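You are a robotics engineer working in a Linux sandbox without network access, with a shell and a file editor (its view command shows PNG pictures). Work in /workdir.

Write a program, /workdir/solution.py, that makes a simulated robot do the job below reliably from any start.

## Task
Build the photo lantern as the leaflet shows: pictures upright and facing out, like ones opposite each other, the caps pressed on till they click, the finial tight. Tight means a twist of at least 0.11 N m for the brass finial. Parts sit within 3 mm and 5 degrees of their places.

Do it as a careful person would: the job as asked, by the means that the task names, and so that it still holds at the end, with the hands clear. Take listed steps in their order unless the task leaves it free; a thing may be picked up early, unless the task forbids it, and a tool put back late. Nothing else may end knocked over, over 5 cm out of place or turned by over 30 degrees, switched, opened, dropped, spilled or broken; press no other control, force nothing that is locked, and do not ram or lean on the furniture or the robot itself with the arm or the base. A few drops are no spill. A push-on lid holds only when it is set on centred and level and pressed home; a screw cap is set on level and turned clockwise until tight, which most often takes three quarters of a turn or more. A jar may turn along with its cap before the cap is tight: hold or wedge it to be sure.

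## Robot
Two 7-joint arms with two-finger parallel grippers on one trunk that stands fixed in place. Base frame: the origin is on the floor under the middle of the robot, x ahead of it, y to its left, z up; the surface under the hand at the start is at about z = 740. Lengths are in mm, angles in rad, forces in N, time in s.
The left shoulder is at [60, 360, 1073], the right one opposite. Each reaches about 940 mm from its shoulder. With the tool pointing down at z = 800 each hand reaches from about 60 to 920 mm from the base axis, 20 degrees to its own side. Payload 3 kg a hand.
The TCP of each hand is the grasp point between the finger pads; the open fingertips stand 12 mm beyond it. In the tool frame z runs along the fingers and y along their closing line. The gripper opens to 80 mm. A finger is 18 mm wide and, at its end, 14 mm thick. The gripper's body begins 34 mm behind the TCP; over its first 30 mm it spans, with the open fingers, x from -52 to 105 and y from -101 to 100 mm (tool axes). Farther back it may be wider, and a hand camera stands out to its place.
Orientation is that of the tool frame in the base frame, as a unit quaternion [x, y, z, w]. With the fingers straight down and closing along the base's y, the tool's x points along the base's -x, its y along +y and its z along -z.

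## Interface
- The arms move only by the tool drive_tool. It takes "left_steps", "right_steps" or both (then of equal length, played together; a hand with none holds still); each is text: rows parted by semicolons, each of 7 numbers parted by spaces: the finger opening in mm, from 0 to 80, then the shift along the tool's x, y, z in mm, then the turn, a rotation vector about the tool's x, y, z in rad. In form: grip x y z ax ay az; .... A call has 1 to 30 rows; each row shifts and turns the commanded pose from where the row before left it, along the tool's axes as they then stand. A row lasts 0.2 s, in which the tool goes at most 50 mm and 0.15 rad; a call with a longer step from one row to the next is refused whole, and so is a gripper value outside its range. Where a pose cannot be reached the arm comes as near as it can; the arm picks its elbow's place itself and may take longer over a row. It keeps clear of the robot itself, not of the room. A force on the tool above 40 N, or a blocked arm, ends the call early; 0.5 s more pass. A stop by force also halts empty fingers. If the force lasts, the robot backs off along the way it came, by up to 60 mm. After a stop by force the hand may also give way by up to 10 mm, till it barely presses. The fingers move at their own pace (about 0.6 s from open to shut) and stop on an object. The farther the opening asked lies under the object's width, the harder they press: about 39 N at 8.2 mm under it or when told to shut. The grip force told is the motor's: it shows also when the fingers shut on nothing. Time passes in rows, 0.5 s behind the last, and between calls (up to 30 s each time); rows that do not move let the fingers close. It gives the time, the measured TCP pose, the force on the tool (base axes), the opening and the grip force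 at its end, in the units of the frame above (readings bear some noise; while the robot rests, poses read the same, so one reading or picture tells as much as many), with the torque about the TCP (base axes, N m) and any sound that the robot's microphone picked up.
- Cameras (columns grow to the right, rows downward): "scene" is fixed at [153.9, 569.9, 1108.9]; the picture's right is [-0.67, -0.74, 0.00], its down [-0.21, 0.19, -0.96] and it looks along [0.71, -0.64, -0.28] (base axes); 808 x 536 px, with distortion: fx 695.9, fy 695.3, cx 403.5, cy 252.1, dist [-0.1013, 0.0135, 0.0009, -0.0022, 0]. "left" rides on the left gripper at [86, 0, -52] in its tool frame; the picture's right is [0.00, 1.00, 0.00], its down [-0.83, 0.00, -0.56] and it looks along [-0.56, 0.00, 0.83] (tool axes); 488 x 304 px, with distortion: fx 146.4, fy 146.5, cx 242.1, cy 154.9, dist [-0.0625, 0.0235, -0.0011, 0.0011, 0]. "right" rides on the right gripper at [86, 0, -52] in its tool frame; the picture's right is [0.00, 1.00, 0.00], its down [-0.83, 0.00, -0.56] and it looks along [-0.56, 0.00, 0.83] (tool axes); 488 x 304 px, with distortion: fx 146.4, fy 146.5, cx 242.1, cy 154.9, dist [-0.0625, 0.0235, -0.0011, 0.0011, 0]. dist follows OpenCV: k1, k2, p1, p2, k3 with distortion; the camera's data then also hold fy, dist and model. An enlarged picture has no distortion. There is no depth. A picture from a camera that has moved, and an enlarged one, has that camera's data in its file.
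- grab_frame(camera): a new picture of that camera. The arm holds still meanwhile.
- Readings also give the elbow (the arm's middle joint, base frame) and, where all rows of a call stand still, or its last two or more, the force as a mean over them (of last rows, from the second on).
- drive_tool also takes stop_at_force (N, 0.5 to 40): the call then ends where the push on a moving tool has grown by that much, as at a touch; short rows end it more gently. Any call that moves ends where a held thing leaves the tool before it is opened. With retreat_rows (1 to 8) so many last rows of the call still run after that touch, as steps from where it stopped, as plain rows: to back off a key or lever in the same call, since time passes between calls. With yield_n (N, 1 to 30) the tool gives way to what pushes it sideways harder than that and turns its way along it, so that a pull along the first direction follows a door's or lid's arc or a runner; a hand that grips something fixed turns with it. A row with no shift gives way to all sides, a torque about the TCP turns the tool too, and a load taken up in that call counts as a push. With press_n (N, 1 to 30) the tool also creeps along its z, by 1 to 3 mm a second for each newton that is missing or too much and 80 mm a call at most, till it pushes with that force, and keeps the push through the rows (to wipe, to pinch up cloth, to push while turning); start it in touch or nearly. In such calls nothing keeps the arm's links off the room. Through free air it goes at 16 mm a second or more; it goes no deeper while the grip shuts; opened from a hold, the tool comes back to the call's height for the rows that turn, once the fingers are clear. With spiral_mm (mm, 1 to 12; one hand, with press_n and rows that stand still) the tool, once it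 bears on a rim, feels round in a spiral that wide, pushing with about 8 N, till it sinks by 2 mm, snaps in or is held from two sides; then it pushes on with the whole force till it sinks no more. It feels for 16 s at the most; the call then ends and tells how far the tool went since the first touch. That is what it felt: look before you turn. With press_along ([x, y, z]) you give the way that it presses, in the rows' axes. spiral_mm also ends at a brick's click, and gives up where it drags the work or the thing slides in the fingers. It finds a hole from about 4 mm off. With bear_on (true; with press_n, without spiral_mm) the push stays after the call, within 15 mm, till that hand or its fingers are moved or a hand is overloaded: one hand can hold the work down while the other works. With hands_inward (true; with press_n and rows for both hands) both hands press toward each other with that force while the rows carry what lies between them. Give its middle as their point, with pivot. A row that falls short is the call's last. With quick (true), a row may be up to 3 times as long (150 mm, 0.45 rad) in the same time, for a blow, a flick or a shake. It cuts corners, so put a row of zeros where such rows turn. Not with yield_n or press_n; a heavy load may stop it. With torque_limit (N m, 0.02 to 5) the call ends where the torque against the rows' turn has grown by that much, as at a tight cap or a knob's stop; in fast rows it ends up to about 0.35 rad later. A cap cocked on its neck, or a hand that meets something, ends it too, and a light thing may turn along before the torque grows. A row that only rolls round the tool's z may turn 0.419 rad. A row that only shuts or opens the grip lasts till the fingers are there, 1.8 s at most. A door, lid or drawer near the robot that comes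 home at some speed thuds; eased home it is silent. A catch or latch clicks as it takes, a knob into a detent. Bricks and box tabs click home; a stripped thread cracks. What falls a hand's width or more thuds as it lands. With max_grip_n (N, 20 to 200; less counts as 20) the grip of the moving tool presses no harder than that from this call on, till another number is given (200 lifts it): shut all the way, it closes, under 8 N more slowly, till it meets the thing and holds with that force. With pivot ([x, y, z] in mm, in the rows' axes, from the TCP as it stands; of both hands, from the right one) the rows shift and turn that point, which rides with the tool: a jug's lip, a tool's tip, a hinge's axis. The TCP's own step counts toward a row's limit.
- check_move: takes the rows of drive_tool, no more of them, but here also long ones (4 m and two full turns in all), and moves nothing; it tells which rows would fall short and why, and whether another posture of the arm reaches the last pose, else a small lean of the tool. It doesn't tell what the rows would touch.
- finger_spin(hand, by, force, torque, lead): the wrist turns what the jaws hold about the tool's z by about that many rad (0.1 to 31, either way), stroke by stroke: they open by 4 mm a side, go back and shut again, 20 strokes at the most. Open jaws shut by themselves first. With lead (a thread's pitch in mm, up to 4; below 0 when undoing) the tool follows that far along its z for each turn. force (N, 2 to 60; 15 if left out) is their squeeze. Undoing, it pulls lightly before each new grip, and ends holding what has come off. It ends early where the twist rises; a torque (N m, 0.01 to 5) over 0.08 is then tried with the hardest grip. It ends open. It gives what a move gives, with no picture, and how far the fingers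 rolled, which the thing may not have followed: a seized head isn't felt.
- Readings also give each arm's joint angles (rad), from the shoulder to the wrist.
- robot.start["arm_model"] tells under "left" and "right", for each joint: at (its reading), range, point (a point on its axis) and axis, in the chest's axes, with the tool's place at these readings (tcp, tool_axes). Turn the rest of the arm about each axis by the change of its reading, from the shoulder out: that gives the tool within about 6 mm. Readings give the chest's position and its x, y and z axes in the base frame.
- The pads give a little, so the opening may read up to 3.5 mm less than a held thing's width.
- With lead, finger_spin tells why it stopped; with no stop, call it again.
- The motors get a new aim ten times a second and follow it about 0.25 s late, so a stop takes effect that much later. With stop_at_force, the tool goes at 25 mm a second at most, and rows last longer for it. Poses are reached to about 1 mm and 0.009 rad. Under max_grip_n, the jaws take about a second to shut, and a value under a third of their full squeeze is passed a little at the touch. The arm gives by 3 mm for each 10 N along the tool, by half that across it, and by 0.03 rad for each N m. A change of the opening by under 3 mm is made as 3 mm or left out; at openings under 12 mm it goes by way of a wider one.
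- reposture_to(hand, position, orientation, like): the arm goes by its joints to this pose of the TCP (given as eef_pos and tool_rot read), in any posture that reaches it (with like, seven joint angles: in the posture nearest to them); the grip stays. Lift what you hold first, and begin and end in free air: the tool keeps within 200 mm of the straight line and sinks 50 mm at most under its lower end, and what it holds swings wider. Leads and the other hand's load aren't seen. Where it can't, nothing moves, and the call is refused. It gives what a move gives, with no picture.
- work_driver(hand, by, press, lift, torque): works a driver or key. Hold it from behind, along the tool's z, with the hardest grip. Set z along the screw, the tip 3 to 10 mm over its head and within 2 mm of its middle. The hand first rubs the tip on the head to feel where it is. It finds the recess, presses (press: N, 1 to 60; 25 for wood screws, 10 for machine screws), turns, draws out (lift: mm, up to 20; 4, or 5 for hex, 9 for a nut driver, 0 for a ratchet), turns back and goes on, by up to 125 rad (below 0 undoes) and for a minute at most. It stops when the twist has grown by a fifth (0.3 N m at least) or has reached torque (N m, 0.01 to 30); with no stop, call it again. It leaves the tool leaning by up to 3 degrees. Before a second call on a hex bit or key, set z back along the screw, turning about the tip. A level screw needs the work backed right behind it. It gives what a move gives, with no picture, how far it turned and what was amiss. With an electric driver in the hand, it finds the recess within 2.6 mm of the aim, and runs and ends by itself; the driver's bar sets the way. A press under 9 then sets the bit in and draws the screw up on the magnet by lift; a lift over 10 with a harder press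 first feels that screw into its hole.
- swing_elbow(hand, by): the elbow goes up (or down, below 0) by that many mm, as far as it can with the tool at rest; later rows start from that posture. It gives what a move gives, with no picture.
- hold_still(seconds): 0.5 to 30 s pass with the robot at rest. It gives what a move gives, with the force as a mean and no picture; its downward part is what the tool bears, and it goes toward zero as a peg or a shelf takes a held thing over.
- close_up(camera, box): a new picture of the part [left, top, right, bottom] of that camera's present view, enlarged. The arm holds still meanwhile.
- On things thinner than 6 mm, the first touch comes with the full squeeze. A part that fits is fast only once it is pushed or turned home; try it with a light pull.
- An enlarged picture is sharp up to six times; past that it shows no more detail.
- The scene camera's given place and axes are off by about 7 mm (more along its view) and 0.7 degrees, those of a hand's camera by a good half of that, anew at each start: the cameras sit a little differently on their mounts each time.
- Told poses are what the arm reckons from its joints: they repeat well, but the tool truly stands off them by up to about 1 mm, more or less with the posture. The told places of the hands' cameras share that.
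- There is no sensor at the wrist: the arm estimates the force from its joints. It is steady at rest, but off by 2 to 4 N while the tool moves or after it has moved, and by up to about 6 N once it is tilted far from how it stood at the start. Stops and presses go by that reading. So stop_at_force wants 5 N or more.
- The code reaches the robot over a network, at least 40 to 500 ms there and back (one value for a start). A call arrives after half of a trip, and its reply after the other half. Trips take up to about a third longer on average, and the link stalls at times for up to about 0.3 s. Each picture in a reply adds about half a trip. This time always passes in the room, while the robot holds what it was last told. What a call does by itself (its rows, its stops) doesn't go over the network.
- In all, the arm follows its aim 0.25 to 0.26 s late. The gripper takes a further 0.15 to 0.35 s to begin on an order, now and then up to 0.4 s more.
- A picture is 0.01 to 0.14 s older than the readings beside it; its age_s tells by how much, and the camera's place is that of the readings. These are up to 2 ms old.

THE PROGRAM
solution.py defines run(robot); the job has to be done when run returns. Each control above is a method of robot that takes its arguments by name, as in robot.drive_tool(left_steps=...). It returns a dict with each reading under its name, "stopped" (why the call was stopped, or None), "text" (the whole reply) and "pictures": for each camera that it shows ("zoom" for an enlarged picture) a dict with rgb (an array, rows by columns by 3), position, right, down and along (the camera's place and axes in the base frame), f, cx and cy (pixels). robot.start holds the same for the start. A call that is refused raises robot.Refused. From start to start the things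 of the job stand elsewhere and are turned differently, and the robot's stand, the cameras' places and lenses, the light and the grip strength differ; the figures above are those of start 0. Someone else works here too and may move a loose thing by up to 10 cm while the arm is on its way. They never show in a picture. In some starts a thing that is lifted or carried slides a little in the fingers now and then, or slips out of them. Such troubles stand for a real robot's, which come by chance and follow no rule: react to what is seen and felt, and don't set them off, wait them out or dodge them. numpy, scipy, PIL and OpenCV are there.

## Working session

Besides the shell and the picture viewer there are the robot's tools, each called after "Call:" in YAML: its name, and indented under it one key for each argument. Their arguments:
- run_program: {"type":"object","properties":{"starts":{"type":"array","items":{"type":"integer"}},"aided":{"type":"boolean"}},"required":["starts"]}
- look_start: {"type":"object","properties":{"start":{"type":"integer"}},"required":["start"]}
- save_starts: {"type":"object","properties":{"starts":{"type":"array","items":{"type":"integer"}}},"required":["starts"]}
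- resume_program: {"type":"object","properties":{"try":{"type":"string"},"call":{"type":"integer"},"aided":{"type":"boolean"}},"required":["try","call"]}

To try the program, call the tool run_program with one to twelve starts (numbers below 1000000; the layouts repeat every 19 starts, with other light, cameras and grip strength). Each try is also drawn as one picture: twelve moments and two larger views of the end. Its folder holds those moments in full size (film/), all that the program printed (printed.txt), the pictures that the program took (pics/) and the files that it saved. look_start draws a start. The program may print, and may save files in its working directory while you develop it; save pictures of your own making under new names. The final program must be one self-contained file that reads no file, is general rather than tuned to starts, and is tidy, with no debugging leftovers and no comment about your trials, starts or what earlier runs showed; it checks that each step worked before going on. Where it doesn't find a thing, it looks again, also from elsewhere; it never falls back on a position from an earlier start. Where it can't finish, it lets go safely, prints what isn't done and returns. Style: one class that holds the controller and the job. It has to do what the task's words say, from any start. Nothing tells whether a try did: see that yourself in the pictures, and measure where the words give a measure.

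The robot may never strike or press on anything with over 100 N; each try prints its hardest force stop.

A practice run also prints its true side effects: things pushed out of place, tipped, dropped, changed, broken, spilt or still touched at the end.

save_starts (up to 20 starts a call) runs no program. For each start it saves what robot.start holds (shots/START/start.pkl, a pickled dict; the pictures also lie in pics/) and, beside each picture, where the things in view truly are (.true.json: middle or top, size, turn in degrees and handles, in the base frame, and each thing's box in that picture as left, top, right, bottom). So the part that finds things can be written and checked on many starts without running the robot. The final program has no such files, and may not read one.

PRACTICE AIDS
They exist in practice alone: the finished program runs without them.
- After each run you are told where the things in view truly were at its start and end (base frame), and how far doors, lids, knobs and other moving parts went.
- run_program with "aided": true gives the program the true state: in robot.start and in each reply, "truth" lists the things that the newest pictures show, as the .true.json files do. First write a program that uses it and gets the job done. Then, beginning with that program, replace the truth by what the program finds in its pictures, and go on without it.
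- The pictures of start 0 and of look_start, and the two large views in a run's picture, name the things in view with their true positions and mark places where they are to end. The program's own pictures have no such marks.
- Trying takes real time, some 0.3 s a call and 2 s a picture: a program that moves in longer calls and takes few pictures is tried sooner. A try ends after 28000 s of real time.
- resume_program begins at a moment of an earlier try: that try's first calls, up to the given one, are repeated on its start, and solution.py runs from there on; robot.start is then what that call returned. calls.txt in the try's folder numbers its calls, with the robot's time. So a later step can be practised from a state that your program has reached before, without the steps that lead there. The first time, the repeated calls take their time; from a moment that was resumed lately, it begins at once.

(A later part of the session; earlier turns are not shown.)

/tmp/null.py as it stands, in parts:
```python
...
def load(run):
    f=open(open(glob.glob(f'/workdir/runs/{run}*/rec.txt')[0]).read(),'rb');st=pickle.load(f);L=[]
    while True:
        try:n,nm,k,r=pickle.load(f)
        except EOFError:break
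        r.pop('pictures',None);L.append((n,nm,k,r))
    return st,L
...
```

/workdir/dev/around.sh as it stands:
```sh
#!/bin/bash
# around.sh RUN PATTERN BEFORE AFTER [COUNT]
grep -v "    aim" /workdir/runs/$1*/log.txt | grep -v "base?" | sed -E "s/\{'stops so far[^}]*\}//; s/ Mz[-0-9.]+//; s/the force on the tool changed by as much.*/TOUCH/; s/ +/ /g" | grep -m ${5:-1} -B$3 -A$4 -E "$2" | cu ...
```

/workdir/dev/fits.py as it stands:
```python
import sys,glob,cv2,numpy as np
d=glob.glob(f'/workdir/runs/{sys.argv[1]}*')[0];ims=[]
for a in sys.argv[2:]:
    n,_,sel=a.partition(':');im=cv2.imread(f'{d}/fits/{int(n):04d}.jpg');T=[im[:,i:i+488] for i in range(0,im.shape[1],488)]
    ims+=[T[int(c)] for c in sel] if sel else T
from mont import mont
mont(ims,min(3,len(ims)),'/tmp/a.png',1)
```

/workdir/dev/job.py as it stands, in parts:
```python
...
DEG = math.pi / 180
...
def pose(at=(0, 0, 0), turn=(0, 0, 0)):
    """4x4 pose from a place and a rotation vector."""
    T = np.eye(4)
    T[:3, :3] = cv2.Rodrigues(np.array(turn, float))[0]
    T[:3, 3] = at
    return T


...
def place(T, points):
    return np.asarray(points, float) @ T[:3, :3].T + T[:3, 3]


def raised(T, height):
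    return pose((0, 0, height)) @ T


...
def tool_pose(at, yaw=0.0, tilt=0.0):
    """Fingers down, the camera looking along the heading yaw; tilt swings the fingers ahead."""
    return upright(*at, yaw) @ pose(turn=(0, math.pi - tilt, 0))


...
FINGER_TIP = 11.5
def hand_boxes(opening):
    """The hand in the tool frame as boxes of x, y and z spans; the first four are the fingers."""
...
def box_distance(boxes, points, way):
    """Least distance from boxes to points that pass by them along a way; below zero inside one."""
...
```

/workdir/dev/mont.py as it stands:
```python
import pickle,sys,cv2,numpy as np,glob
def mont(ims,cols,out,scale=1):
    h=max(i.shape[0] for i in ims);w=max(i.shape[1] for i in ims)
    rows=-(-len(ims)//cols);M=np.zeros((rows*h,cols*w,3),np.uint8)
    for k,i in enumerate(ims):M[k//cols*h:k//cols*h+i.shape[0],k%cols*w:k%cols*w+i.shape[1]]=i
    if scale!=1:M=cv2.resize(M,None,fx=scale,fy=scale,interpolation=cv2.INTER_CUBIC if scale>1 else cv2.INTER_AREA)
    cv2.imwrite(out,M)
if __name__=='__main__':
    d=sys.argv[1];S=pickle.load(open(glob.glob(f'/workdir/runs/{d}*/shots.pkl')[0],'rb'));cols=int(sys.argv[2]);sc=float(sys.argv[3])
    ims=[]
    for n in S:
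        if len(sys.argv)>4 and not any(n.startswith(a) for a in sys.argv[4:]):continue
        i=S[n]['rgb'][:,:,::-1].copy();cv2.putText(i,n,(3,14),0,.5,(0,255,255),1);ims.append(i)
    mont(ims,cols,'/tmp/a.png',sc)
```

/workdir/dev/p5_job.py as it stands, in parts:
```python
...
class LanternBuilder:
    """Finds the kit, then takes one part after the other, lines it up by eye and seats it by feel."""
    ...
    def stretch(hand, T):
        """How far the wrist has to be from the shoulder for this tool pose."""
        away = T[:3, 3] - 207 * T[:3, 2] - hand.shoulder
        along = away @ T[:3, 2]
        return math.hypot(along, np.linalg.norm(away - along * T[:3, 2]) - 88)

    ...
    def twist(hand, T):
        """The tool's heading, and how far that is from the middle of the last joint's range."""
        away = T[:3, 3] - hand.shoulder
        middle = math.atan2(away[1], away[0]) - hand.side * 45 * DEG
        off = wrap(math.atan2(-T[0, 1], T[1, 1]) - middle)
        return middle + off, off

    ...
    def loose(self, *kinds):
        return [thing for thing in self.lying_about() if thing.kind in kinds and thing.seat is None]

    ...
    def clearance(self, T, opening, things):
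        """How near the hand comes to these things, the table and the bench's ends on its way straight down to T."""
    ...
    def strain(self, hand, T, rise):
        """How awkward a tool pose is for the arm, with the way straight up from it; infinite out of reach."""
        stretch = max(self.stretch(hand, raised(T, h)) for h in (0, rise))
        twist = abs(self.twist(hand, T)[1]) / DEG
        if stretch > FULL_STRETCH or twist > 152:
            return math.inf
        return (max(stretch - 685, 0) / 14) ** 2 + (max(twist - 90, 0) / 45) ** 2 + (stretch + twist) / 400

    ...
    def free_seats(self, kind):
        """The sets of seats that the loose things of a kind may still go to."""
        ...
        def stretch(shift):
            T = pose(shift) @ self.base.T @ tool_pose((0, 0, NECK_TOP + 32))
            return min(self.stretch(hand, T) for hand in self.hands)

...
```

```bash
cd /workdir/dev; python3 fits.py 025_start101 98:0134; cp /tmp/a.png /tmp/b.png; python3 fits.py 025_start105 51:012 67:0123 59:02
```

```text
(no output)
```

View /tmp/b.png

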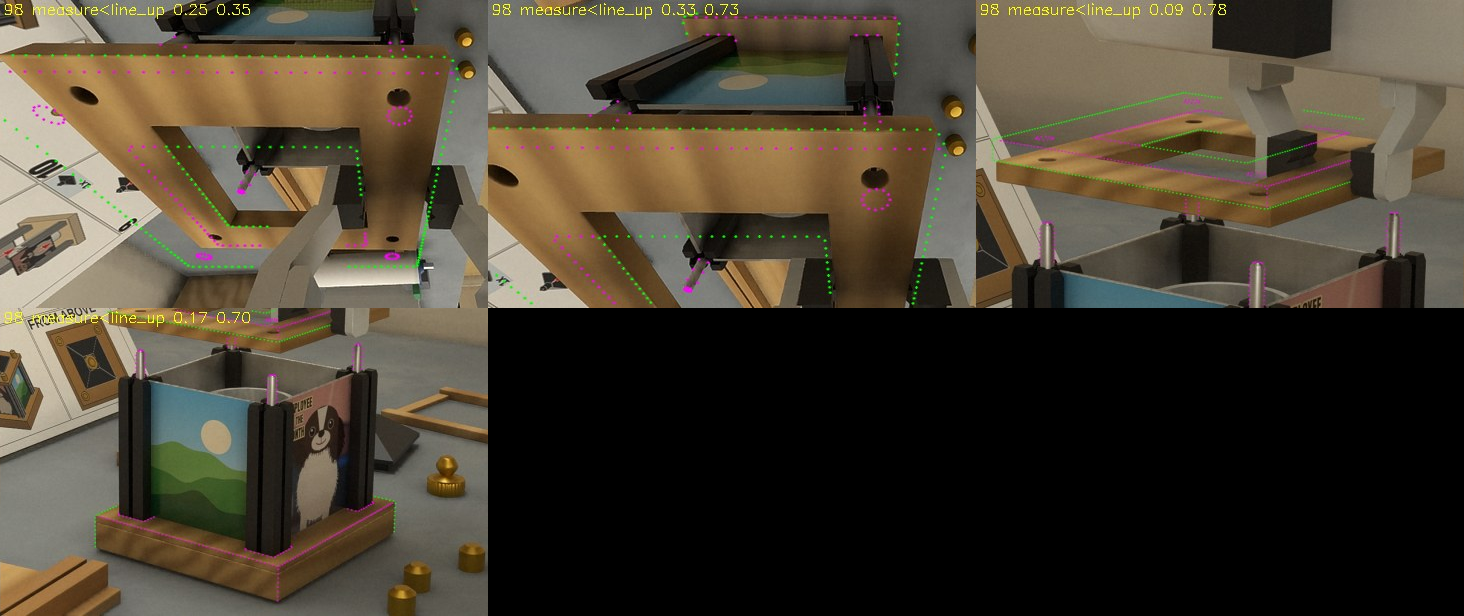

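View /tmp/a.png

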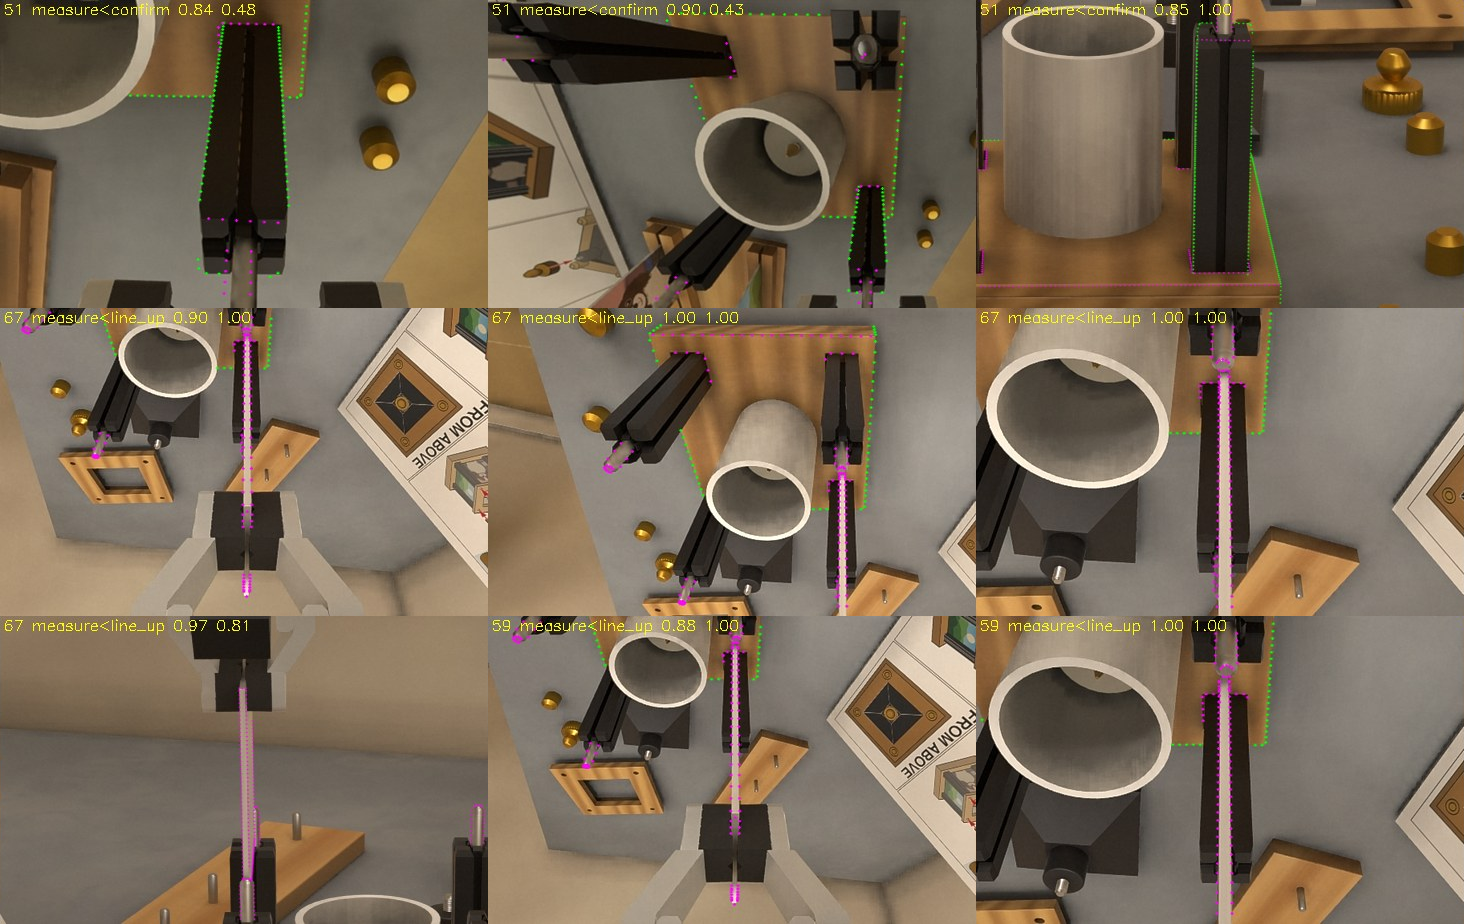

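```bash
cd /workdir/dev; W=330 ./around.sh 025_start105 "PLAN dog" 0 42 | sed -E 's/scene=.*//; s/base=\[[^]]*\]//' | grep -v -E "^#.*(line_up n1|set_grip)" | cut -c1-220
```

```text
PLAN dog left cost 6.9 from [740.01 308.8 748.22] seat [45. -0. 24.] tilt 10 spot [ 0. -18. 85.89] yaw 90>-75 stretch 594 645 lean -1 (8.2s)
#320 t354.2 l travel<reach_for<grasp n23 p[657.9,291.5,900.7] F[-0.4,-0.6,1.2] w12.5/0.0 q2.02,1.78 
#321 t355.2 l raise_elbow<travel<reach_for<grasp<take n1 {'by': 100} p[657.9,291.4,900.7] F[-0.4,-0.7,1.2] w12.5/0.0 q2.02,1.78 {'left hand out of reach, approached as far as the arm can': 'row 1'}
 TEXT left hand out of reach, approached as far as the arm can: row 1
 fit53 locate<follow 1.00 l1.00/89 thing=[ 0.82 0.26 -0.02 -0. -7.44 9.91]
#323 t357.0 l travel<reach_for<grasp n4 p[738.0,291.0,899.4] F[-0.7,0.5,1.1] w12.5/0.0 q1.68,1.73 
 fit54 locate<follow 0.86 l0.80/89 l0.91/105 thing=[-0.94 -0.32 0.2 0. 7.2 7.7 ]
#325 t359.0 l reach_for<grasp<take n4 p[738.2,290.6,856.8] F[0.1,-0.6,2.5] w12.5/0.0 q1.67,1.74 
 fit55 locate<follow 0.85 l0.81/89 l0.92/106 l0.80/97 thing=[ 0.12 0.09 0.12 0. -1.34 1.05]
#327 t361.0 l reach_for<grasp<take n1 {'stop_at_force': 9} p[738.1,291.3,834.3] F[0.6,-1.3,1.5] w12.5/0.1 q1.67,1.74 
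#329 t364.6 l take n7 p[738.0,291.0,854.0] F[0.0,0.8,1.3] w1.5/27.1 q1.67,1.74 
#330 t371.3 l travel<line_up n30 p[745.9,130.1,971.6] F[0.1,-0.1,1.5] w1.5/27.3 q1.60,-0.01 
 TEXT left hand out of reach, approached as far as the arm can: row 1
 fit56 measure<line_up 0.93 l0.92/77 l0.98/43 l1.00/69 s0.86/189 s0.77/35 l1.00/14 l1.00/45 l1.00/38 s0.81/32 s0.99/126  part=[-0.21 -0.08 -0.17 -1.08 -0.41 -2.14] 
 off<line_up 0.45 122.23 9.5
#338 t380.1 l line_up n2 {'stop_at_force': 9} p[748.3,52.9,943.2] F[0.2,0.4,1.2] w1.5/26.9 q1.37,-0.87 
 fit57 measure<line_up 0.97 l0.93/72 l1.00/42 l1.00/72 s0.95/176 s0.99/67 l1.00/19 l1.00/47 l1.00/28 s0.92/59 s0.99/126  part=[-0.39 0.04 0.06 -0.58 -0.74 0.54] 
 off<line_up 0.49 93.66 1.2
 fit58 measure<line_up 0.95 l0.94/71 l1.00/42 l1.00/71 s0.96/171 s0.79/63 l1.00/19 l1.00/45 l1.00/29 s0.86/49 s0.98/126  part=[-0.35 -0.01 0.12 0. -0.66 0.05] 
 off<line_up 0.74 92.63 0.7
 fit59 measure<line_up 0.96 l0.88/68 l1.00/40 l1.00/72 s0.95/173 s0.97/68 l1.00/19 l1.00/46 l1.00/28 s0.90/61 s0.99/126  part=[-0.41 0.05 -0.01 0.25 -0.36 -0.36] 
 off<line_up 0.50 92.21 0.6
 fit60 measure<line_up 0.97 l0.87/69 l1.00/42 l1.00/72 s0.96/173 s0.99/68 l1.00/19 l1.00/46 l1.00/28 s0.95/59 s0.99/126  part=[-0.35 0.01 0.1 0.09 -0.42 0.03] 
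 off<line_up 0.48 92.01 0.6
#366 t395.1 l lower n1 {'stop_at_force': 7} p[748.8,55.4,941.1] F[0.8,-1.0,1.4] w1.5/27.2 q1.37,-0.87 
#367 t397.4 l lower n7 {'stop_at_force': 7} p[748.9,54.9,937.2] F[1.1,-0.5,1.7] w1.5/27.2 q1.37,-0.87 stopped in row 7 (left hand): TOUCH
 off<lower 0.59 87.19 1.7
#368 t399.0 l lower n4 {'stop_at_force': 10} p[748.3,54.4,937.3] F[0.1,-0.9,8.6] w1.5/26.9 q1.38,-0.87 
#369 t400.3 l lower n17 {'stop_at_force': 10} p[748.6,53.3,936.5] F[1.4,-1.9,1.1] w1.5/26.7 q1.39,-0.87 stopped in row 3 (left hand): TOUCH
 off<lower 2.22 86.60 11.1
#370 t401.8 l travel<line_up n4 p[747.5,55.8,972.8] F[1.0,-1.8,0.0] w1.5/26.9 q1.35,-0.87 
 TEXT left hand out of reach, approached as far as the arm can: row 1
```

```bash
cd /workdir/dev; S='s/scene=.*//; s/base=\[[^]]*\]//'; W=260 ./around.sh 025_start104 "does not sit" 9 6 | sed -E "$S"; echo; W=260 ./around.sh 025_start109 "no grip" 3 8| sed -E "$S"; echo; W=260 ./around.sh 025_start111 "not get there" 8 0 2| sed -E "$S"; echo;  W=200 ./around.sh 025_start102 "not where" 5 0 1| sed -E "$S"; grep STOCK ../runs/025_start102/log.txt | sed -E 's/ (dog|hills|cap|finial|roof|leaflet)\([^)]*\)//g' | cut -c1-250 | head -2
```

```text
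#207 t250.7 r lower n6 {'stop_at_force': 10} p[746.4,69.2,846.1] F[0.6,-2.6,1.7] w17.7/43.3 q1.05,0.39 
 off<lower 0.39 -0.11 2.1
#208 t251.7 r lower n1 p[746.4,69.2,846.1] F[0.8,-3.1,1.6] w17.7/44.2 q1.05,0.39 
 fit40 measure<lower 0.84 r0.79/72 r0.80/40 s0.73/93 s0.73/55 r1.00/21 r1.00/27 s1.00/38 s1.00/48  part=[-0.18 0.03 0.12 0.7 -0.59 -0.72] 
 off<lower 0.57 -0.27 2.2
#213 t255.4 r set_grip<let_go<finish n2 p[746.1,70.0,845.6] F[0.1,0.0,0.6] w27.6/0.1 q1.05,0.39 
#214 t257.0 r let_go<finish n4 p[745.9,69.8,875.3] F[2.0,-1.2,-1.0] w27.6/0.0 q1.06,0.38 
 fit41 measure<confirm 0.90 r0.79/78 r0.80/40 s0.88/128 s0.89/75 r1.00/23 r1.00/32 s1.00/39 s1.00/48  part=[ 0.75 1.17 -0.22 -0.67 2.01 87.39] 
 off<confirm 1.52 -0.24 88.8
REPORT Setback: the post does not sit in its seat. | call 218
#219 t261.2 r back_off<back_off n6 p[746.4,69.5,895.3] F[1.8,-1.5,0.8] w27.6/0.0 q1.06,0.38 
#220 t262.6 r back_off<back_off n3 p[746.1,69.6,898.5] F[1.5,-2.1,-1.7] w27.6/0.0 q1.06,0.38 
#221 t264.6 l travel<survey<find_base n9 p[590.0,217.8,1071.5] F[-1.4,0.0,0.4] w80.0/0.1 q2.20,0.31 {'left hand out of reach, approached as far as the arm can': 'row 6 (row 6: the arm would meet the other arm; short by 17.0 mm and 0.017 rad)'}
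REPORT Setback: the arm does not get there. | call 221
#222 t265.6 l travel<survey<find_base n4 p[590.4,217.0,1071.3] F[-0.9,-0.2,0.4] w80.0/0.0 q2.20,0.31 {'left hand out of reach, approached as far as the arm can': 'row 1 (row 1: the arm would meet the other arm; short by 28.0 mm and 0.017 rad)'}
REPORT Setback: the arm does not get there. | call 222

 fit44 measure<confirm 0.91 r0.93/72 r0.94/50 s0.80/118 s0.77/66 r1.00/44 r1.00/39 s1.00/49 s1.00/62  part=[-0.43 0.32 -0.73 -0.47 -1.12 -3.56] 
 off<confirm 0.53 -0.38 3.7
==== post call 274 real 411 cpu 38
REPORT Setback: no grip reaches the post. | call 274
#275 t331.0 r back_off<back_off n7 p[690.1,50.9,897.3] F[-1.0,2.3,-2.9] w27.6/0.0 q1.70,0.86 
#276 t332.3 r back_off<back_off n3 p[690.1,51.0,900.3] F[-0.4,1.7,-2.1] w27.6/0.1 q1.70,0.86 
#277 t334.6 l travel<survey<find_base n9 p[614.5,193.6,1036.7] F[-1.5,-0.4,-0.9] w79.6/0.1 q2.16,0.37 {'left hand out of reach, approached as far as the arm can': 'row 7 (row 7: the arm would meet the other arm; short by 9.0 mm and 0.0 rad)'}
REPORT Setback: the arm does not get there. | call 277
#278 t335.6 l travel<survey<find_base n3 p[614.9,193.7,1036.8] F[-1.3,-0.6,-0.7] w79.6/0.2 q2.16,0.37 {'left hand out of reach, approached as far as the arm can': 'row 1 (row 1: the arm would meet the other arm; short by 10.0 mm and 0.017 rad)'}
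REPORT Setback: the arm does not get there. | call 278
#279 t336.5 l travel<survey<find_base n3 p[614.9,193.7,1036.8] F[-1.3,-0.6,-0.8] w79.6/0.0 q2.16,0.37 {'left hand out of reach, approached as far as the arm can': 'row 1 (row 1: the arm would meet the other arm; short by 10.0 mm and 0.017 rad)'}
REPORT Setback: the arm does not get there. | call 279

==== dog call 382 real 673 cpu 54
PLAN dog left cost 5.5 from [780.41 319.04 748.6 ] seat [-45. 0. 24.] tilt 10 spot [ 0. 18. 85.89] yaw -120>-94 stretch 659 638 lean 0 (0.4s)
#383 t560.0 l travel<reach_for<grasp n19 p[418.5,366.4,897.7] F[-1.3,0.1,0.5] w12.4/0.2 q2.78,-2.40 
 fit67 locate<follow 0.00 l0.00/0 
REPORT Setback: the dog is not where it was. | call 384
#385 t562.1 l back_off<back_off n3 p[418.8,366.3,900.3] F[-1.3,0.2,1.2] w12.4/0.1 q2.78,-2.40 
#386 t563.6 l back_off<back_off n3 p[418.6,366.3,900.3] F[-1.7,0.6,0.9] w12.4/0.1 q2.79,-2.40 
#387 t566.5 l travel<survey<find_base n29 p[294.2,364.4,903.1] F[-1.9,-0.3,-0.2] w79.8/0.1 q3.03,-3.07 {'left hand out of reach, approached as far as the arm can': 'row 4 (row 4: joint 2, 4 at its end (1 is at the shoulder); short by 40.0 mm and 0.017 rad)'}
REPORT Setback: the arm does not get there. | call 387
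#388 t567.6 l travel<survey<find_base n30 p[293.2,364.0,904.5] F[-1.1,0.9,-0.2] w79.8/0.0 q3.04,-3.07 {'left hand out of reach, approached as far as the arm can': 'row 1 (row 1: joint 2, 4 at its end (1 is at the shoulder); short by 38.0 mm and 0.017 rad)'}
#389 t568.8 l travel<survey<find_base n11 p[292.8,358.1,906.7] F[-2.7,1.1,0.0] w79.8/0.1 q3.03,-3.01 {'left hand out of reach, approached as far as the arm can': 'row 1 (row 1: joint 2, 4 at its end (1 is at the shoulder); short by 8.0 mm and 0.035 rad)'}
REPORT Setback: the arm does not get there. | call 389

==== post call 160 real 198 cpu 24
PLAN post right cost 11.7 from [ 843.01 -149.22 752.68] seat [45. 45. 20.] tilt -35 spot [ 0. 0. 89.08] yaw 180>161 stretch 632 709 lean 0 (0.6s)
#161 t151.3 l travel<park<reach_for n16 p[470.1,330.3,1240.5] F[0.3,-0.6,-0.2] w66.1/0.0 q2.10,0.05 
#162 t157.6 r travel<reach_for<grasp n28 p[842.9,-149.9,901.6] F[-0.2,0.8,-0.6] w31.6/0.1 q1.45,-2.27 
 fit31 locate<follow 0.00 r0.82/11 thing=[ -0.15 -0.36 -0. -0. -0. -58.07]
REPORT Setback: the post is not where it was. | call 163
STOCK base(756,30,741,-19|0.00) frame(675,-264,749,-2|1.78) tube(626,250,741,0|1.51) light(636,172,741,-0|1.33) post(840,-205,753,-2|2.18) post(843,-149,753,0|2.15) post(834,-317,753,-4|2.14) post(837,-261,753,-6|2.12)
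STOCK base(756,30,741,-19|0.00) tube(756,30,765,-94|1.51) light(757,30,764,-19|1.33) frame(675,-264,749,-2|1.74) post(840,-205,753,-2|2.14) post(834,-317,753,-4|2.13) post(843,-149,753,-0|2.12) post(837,-261,753,-6|2.08)
```

```bash
cd /workdir/dev; cat off.py; grep -E "PLAN|REPORT|locate<" ../runs/025_start109/log.txt | cut -c1-170 | sed -n 7,22p; cat > /tmp/d.py <<'E'
import sys;sys.path.insert(0,'/workdir/dev')
from wrap import *
b=job.LanternBuilder.__new__(job.LanternBuilder);vars(b).update(pickle.load(open('/workdir/runs/025_start109/state274.pkl','rb')))
th=b.loose('post')[0];seat=b.free_seats('post')[0][0];print(th.T[:3,3],(b.base.T@seat)[:3,3],[(t.kind,t.T[:3,3]) for t in b.things if t.kind in('leaflet','board')])
others=[o for o in b.things if o is not th]
for tilt in range(-50,51,10):
  for h in b.hands:
    dip = FINGER_TIP * (math.cos(tilt * DEG) - 1) + 9 * abs(math.sin(tilt * DEG));g=tool_pose((0,0,86+dip),0,tilt*DEG)
    out=[]
    for T,r in ((th.T,30),(b.base.T@seat,118)):
      for k in range(4):
        U=T@pose(turn=(0,0,k*math.pi/2))@g;st=b.strain(h,U,r)
        out.append(f'{b.clearance(U,32,others):5.1f}' if st<99 else '  -  ')
      out.append('|')
    print(tilt,h.name[0],*out)
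E
python3 /tmp/d.py
```

```text
import pickle,glob,sys
for f in('p1_geo','p2_shapes','p3_fit'):exec(open(f'/workdir/dev/{f}.py').read())
from mont import mont
np.set_printoptions(precision=2,suppress=True,linewidth=160)
def shots(n):return pickle.load(open(glob.glob(f'/workdir/runs/{n}*/shots.pkl')[0],'rb'))
def draw(view,items,scale=2,name=''):
    im=cv2.resize(view.rgb[:,:,::-1].astype(np.uint8),None,fx=scale,fy=scale,interpolation=cv2.INTER_CUBIC)
    for shape,T in items:
        eye=view.T[:3,3];sc=view.f/np.linalg.norm(T[:3,3]-eye)
        P,W,tone=outline(shape,place(inv(T),eye),max(.4,5/sc))
        if len(P)==0:continue
        px,d=project(view,place(T,P))
        for p,t,dd in zip(px,tone,d):
            if dd>10 and abs(p).max()<5000:cv2.circle(im,tuple(np.rint(((p+.5)*scale-.5)*8).astype(int)),7,(0,255,0) if t.any() else (255,0,255),-1,cv2.LINE_AA,3)
    cv2.putText(im,name,(3,14),0,.5,(0,255,255),1)
    return im
def fitdims(make,dims,obs,radii=(2,1,.6,.5),free=None):
    """obs: list of (view,T); fits shape dims and nothing else"""
    dims=dict(dims);keys=free or list(dims)
    for rad in radii:
        Js=[];ms=[];ws=[]
        for view,T,*oth in obs:
            s=sighting(view,make(dims),T,[],oth[0] if oth else ());sc=scan_edges(s,{},rad)
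            if sc is None:continue
            off,cl=pick_edges(sc);eye=place(inv(T),view.T[:3,3]);J=[]
            from scipy.spatial import cKDTree
            for k in keys:
                P,W=map(np.vstack,zip(*[edge_points(p,eye,.1) for p in make({**dims,k:dims[k]+.05})]))
                i=cKDTree(P).query(sc.local)[1];d=P[i]-sc.local;d-=(d*W[i]).sum(1)[:,None]*W[i]
                J.append(((project(view,place(T,sc.local+d))[0]-sc.pixels)*sc.normal).sum(1)/.05)
            Js.append(np.array(J).T);ms.append(off);ws.append(np.c_[cl,sc.reach])
        J=np.vstack(Js);m=np.concatenate(ms);w=np.vstack(ws);x=np.zeros(len(keys))
        for t in(.5,.3,.2):
            W=w[:,0]/(1+((m-J@x)/np.maximum(t*w[:,1],.6))**2)
            x=np.linalg.solve(J.T@(J*W[:,None])+np.eye(len(keys))*3,J.T@(m*W))
        for k,v in zip(keys,x):dims[k]+=v
    return {k:round(float(v),2) for k,v in dims.items()}
  fit10 locate<calibrate_on_base 1.00 l1.00/111 l1.00/179 thing=[ 0.53  0.09  0.08 -0.    0.    0.52]
  fit11 locate<calibrate_on_base 0.99 l0.98/112 l1.00/176 thing=[ 0.56  1.   -0.16  0.    0.    0.39]
PLAN light left cost 5.7 from [647.29 143.42 739.6 ] seat [ 0.  0. 24.] tilt -5 spot [ 0.    0.   21.24] yaw -15>-88 stretch 565 689 lean 0 (11.3s)
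  fit14 locate<follow 1.00 l1.00/49 thing=[ 0.56  0.15  0.   -0.   -0.    0.  ]
  fit15 locate<follow 1.00 l1.00/49 l1.00/82 thing=[-0.16 -0.11  0.16  0.   -0.    0.  ]
PLAN tube left cost 2.9 from [606.88 236.27 739.62] seat [ 0.  0. 24.] tilt 0 spot [ 0.  0. 62.] yaw -60>-73 stretch 477 677 lean -0 (0.0s)
  fit20 locate<follow 1.00 l1.00/111 thing=[ 0.15 -0.44  0.4   0.    0.   -0.  ]
  fit21 locate<follow 0.99 l0.99/111 l0.99/113 thing=[-0.07 -0.    0.31  0.    0.   -0.  ]
PLAN post right cost 4.9 from [ 870.6  -178.44  751.6 ] seat [ 45. -45.  20.] tilt 20 spot [ 0.    0.   88.38] yaw 3>92 stretch 681 681 lean -0 (0.9s)
  fit26 locate<follow 0.51 r0.51/74 thing=[11.35  0.16 -0.01 -0.    0.   67.09]
  fit27 locate<follow 0.94 r0.90/50 r0.97/58 thing=[ 5.    0.06  0.06 -0.    0.   -1.27]
PLAN post right cost 8.0 from [872.45 -66.03 751.68] seat [45. 45. 20.] tilt -30 spot [ 0.    0.   88.96] yaw 188>182 stretch 693 666 lean 0 (0.7s)
  fit32 locate<follow 0.00 r0.80/10 thing=[ -0.13   0.46   0.02  -0.     0.   -24.56]
REPORT Setback: the post is not where it was. | call 186
PLAN post right cost 5.8 from [ 879.03 -121.73  751.63] seat [-45. -45.  20.] tilt 25 spot [ 0.    0.   88.73] yaw 9>92 stretch 691 592 lean 0 (1.0s)
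  fit33 locate<follow 0.94 r0.94/69 thing=[  1.26   0.3   -0.05  -0.     0.   -34.96]
[866.74 -11.51 751.62] [780.68  53.22 759.64] [('leaflet', array([974.,  90., 740.])), ('board', array([ 886.09, -177.76,  751.65])), ('board', array([872.45, -66.03, 751.68])), ('board', array([ 878.87, -121.68,  751.66])), ('board', array([ 870.6 , -178.44,  751.6 ]))]
-50 l   -     -     -     -   |   -     -   -10.8   -   |
-50 r   -     -   -11.0   -   |   -     -   -10.8   -   |
-40 l   -     -     -     -   |   -     -     2.6   -   |
-40 r   -     -    -7.1   -   |   -     -     2.6   -   |
-30 l   -     -     -     -   |   -     -    13.5   -   |
-30 r   -     -    -1.8   -   |   -     -    13.5   -   |
-20 l   -     -     -     -   |   -     -    13.5   -   |
-20 r   -     -     -     -   |   -     -    13.5   -   |
-10 l   -     -     -     -   |   -     -    12.8   -   |
-10 r   -     -     -     -   |   -     -     -     -   |
0 l   -     -     -     -   |  10.9   -    10.9  11.0 |
0 r   -     -     -     -   |   -     -     -     -   |
10 l   -     -     -     -   |   9.8   -     -     9.8 |
10 r   -     -     -     -   |   -     -     -     -   |
20 l   -     -     -     -   |  -3.7   -     -    10.0 |
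20 r   -     -     -     -   |  -3.7   -     -     -   |
30 l   -     -     -     -   |  -5.7   -     -    11.4 |
30 r  -1.8   -     -     -   |  -5.7  -5.2   -     -   |
40 l   -     -     -     -   |  -9.6   -     -    12.7 |
40 r  -4.3   -     -     -   |  -9.6  -9.1   -     -   |
50 l   -     -     -    -1.6 | -12.6   -     -    13.1 |
50 r  -4.3   -     -     -   | -12.6 -11.8   -     -   |
```

```bash
cd /workdir/dev; cat >> /tmp/d.py <<'E'
h=b.hands[1]
for tilt,k in ((-30,2),(-25,2),(25,0),(30,0)):
    dip = FINGER_TIP * (math.cos(tilt * DEG) - 1) + 9 * abs(math.sin(tilt * DEG));g=tool_pose((0,0,86+dip),0,tilt*DEG)
    U=th.T@pose(turn=(0,0,k*math.pi/2))@g
    print(tilt,b.stretch(h,U),b.stretch(h,raised(U,30)),b.twist(h,U)[1]/DEG,[(o.kind,round(b.clearance(U,32,[o]),1)) for o in others if b.clearance(U,32,[o])<12])
    P=place(inv(U)@b.base.T,SKINS['base']);print([round(box_distance(x[None],P,-U[2,:3]),1) for x in hand_boxes(32)])
E
python3 /tmp/d.py | tail -8
```

```text
-30 706.4114616845029 702.9441402525995 143.21088750253574 [('base', -1.8), ('post', 8.3)]
[90.0, 77.9, 74.6, 57.7, -1.8, 16.1, 4.9, 84.5, 124.2, 40.7]
-25 716.8453228336588 714.0463077131478 143.21088750253574 [('base', 1.6)]
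[86.8, 77.6, 74.0, 58.2, 1.6, 18.0, 10.0, 89.8, 126.9, 47.6]
25 716.8453228336588 714.0463077131478 -36.789112497464245 [('base', 1.6), ('post', -0.3)]
[74.0, 58.2, 86.8, 77.6, 1.6, 18.0, 84.6, 15.3, 4.6, 47.6]
30 706.411461684503 702.9441402525994 -36.789112497464245 [('base', -1.8), ('post', -0.3)]
[74.6, 57.7, 90.0, 77.9, -1.8, 16.1, 82.4, 13.7, 4.8, 40.7]
```

```bash
cd /workdir/runs; for d in 023_* 025_*; do echo "$d $(grep STOCK $d/log.txt | head -1 | grep -oE '(post|cap|finial)\([^)]*\)' | sed -E 's/post//; s/cap\([^|]*\|/c/; s/finial\([^|]*\|/f/;s/,75[0-9]//' | tr '\n' ' ')"; done; grep STOCK 025_start109/log.txt | sed -n 2p | grep -oE 'post\([^)]*\)'
```

```text
023_start0 (872,-203,-0|2.16) (869,-147,5|2.15) (867,-91,4|2.12) (875,-259,2|2.06) f0.94) c0.98) c0.97) c0.97) c0.95) 
023_start1 (867,-60,11|2.18) (886,-171,5|2.15) (876,-115,12|2.13) (857,-4,10|2.12) f0.94) c0.98) c0.97) c0.97) c0.96) 
023_start15 (843,-265,-12|2.14) (848,-208,-2|2.08) (835,-320,-9|2.07) (857,-153,-7|2.00) f0.93) c0.96) c0.96) c0.96) c0.96) 
023_start5 (876,-227,-5|2.22) (875,-283,-2|2.20) (876,-171,2|2.18) (877,-115,0|2.16) f0.93) c0.97) c0.97) c0.97) c0.96) 
025_start101 (845,-246,5|2.18) (839,-190,3|2.17) (832,-134,9|2.15) (826,-79,7|1.93) f0.95) c0.97) c0.97) c0.97) c0.95) 
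025_start102 (840,-205,-2|2.18) (843,-149,0|2.15) (834,-317,-4|2.14) (837,-261,-6|2.12) f0.95) c0.97) c0.96) c0.96) c0.96) 
025_start103 (905,-172,1|2.17) (900,-285,-4|2.15) (903,-229,-5|2.14) (908,-116,-3|2.13) f0.94) c0.98) c0.97) c0.96) c0.96) 
025_start104 (860,-169,2|2.25) (860,-225,-3|2.22) (859,-281,-1|2.22) (860,-113,1|2.18) f0.94) c0.98) c0.97) c0.97) c0.96) 
025_start105 (847,-137,-6|2.18) (828,-304,-8|2.15) (840,-192,-4|2.14) (834,-248,-9|2.14) f0.94) c0.98) c0.97) c0.97) c0.97) 
025_start106 (832,-318,-12|2.19) (843,-263,-12|2.17) (853,-207,0|2.11) (864,-153,-10|2.08) f0.94) c0.98) c0.98) c0.96) c0.96) 
025_start107 (836,-207,-1|2.23) (833,-263,-3|2.20) (830,-319,-3|2.19) (839,-151,-2|2.18) f0.93) c0.97) c0.97) c0.96) c0.95) 
025_start108 (848,-202,-0|2.20) (846,-145,4|2.17) (849,-258,0|2.16) (840,-256,-2|1.81) f0.92) c0.98) c0.97) c0.97) c0.96) 
025_start109 (886,-178,2|2.18) (872,-66,8|2.12) (879,-122,10|2.04) (871,-178,3|1.52) f0.95) c0.97) c0.97) c0.97) c0.96) 
025_start110 (832,-322,-10|2.14) (840,-267,-12|2.14) (850,-211,-1|2.11) (859,-156,-8|2.06) f0.94) c0.97) c0.96) c0.96) c0.95) 
025_start111 (859,-236,-6|2.15) (844,-292,-16|2.15) (872,-182,-11|1.94) (884,-128,-7|1.93) f0.93) c0.97) c0.95) c0.95) c0.95) 
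025_start112 (842,-283,1|2.17) (844,-339,1|2.15) (837,-172,2|2.13) (839,-227,-2|1.95) f0.93) c0.97) c0.97) c0.96) c0.95) 
post(783,-37,760,92|1.52)
post(879,-122,752,9|2.14)
post(872,-66,752,8|2.14)
post(867,-12,752,32|1.60)
```

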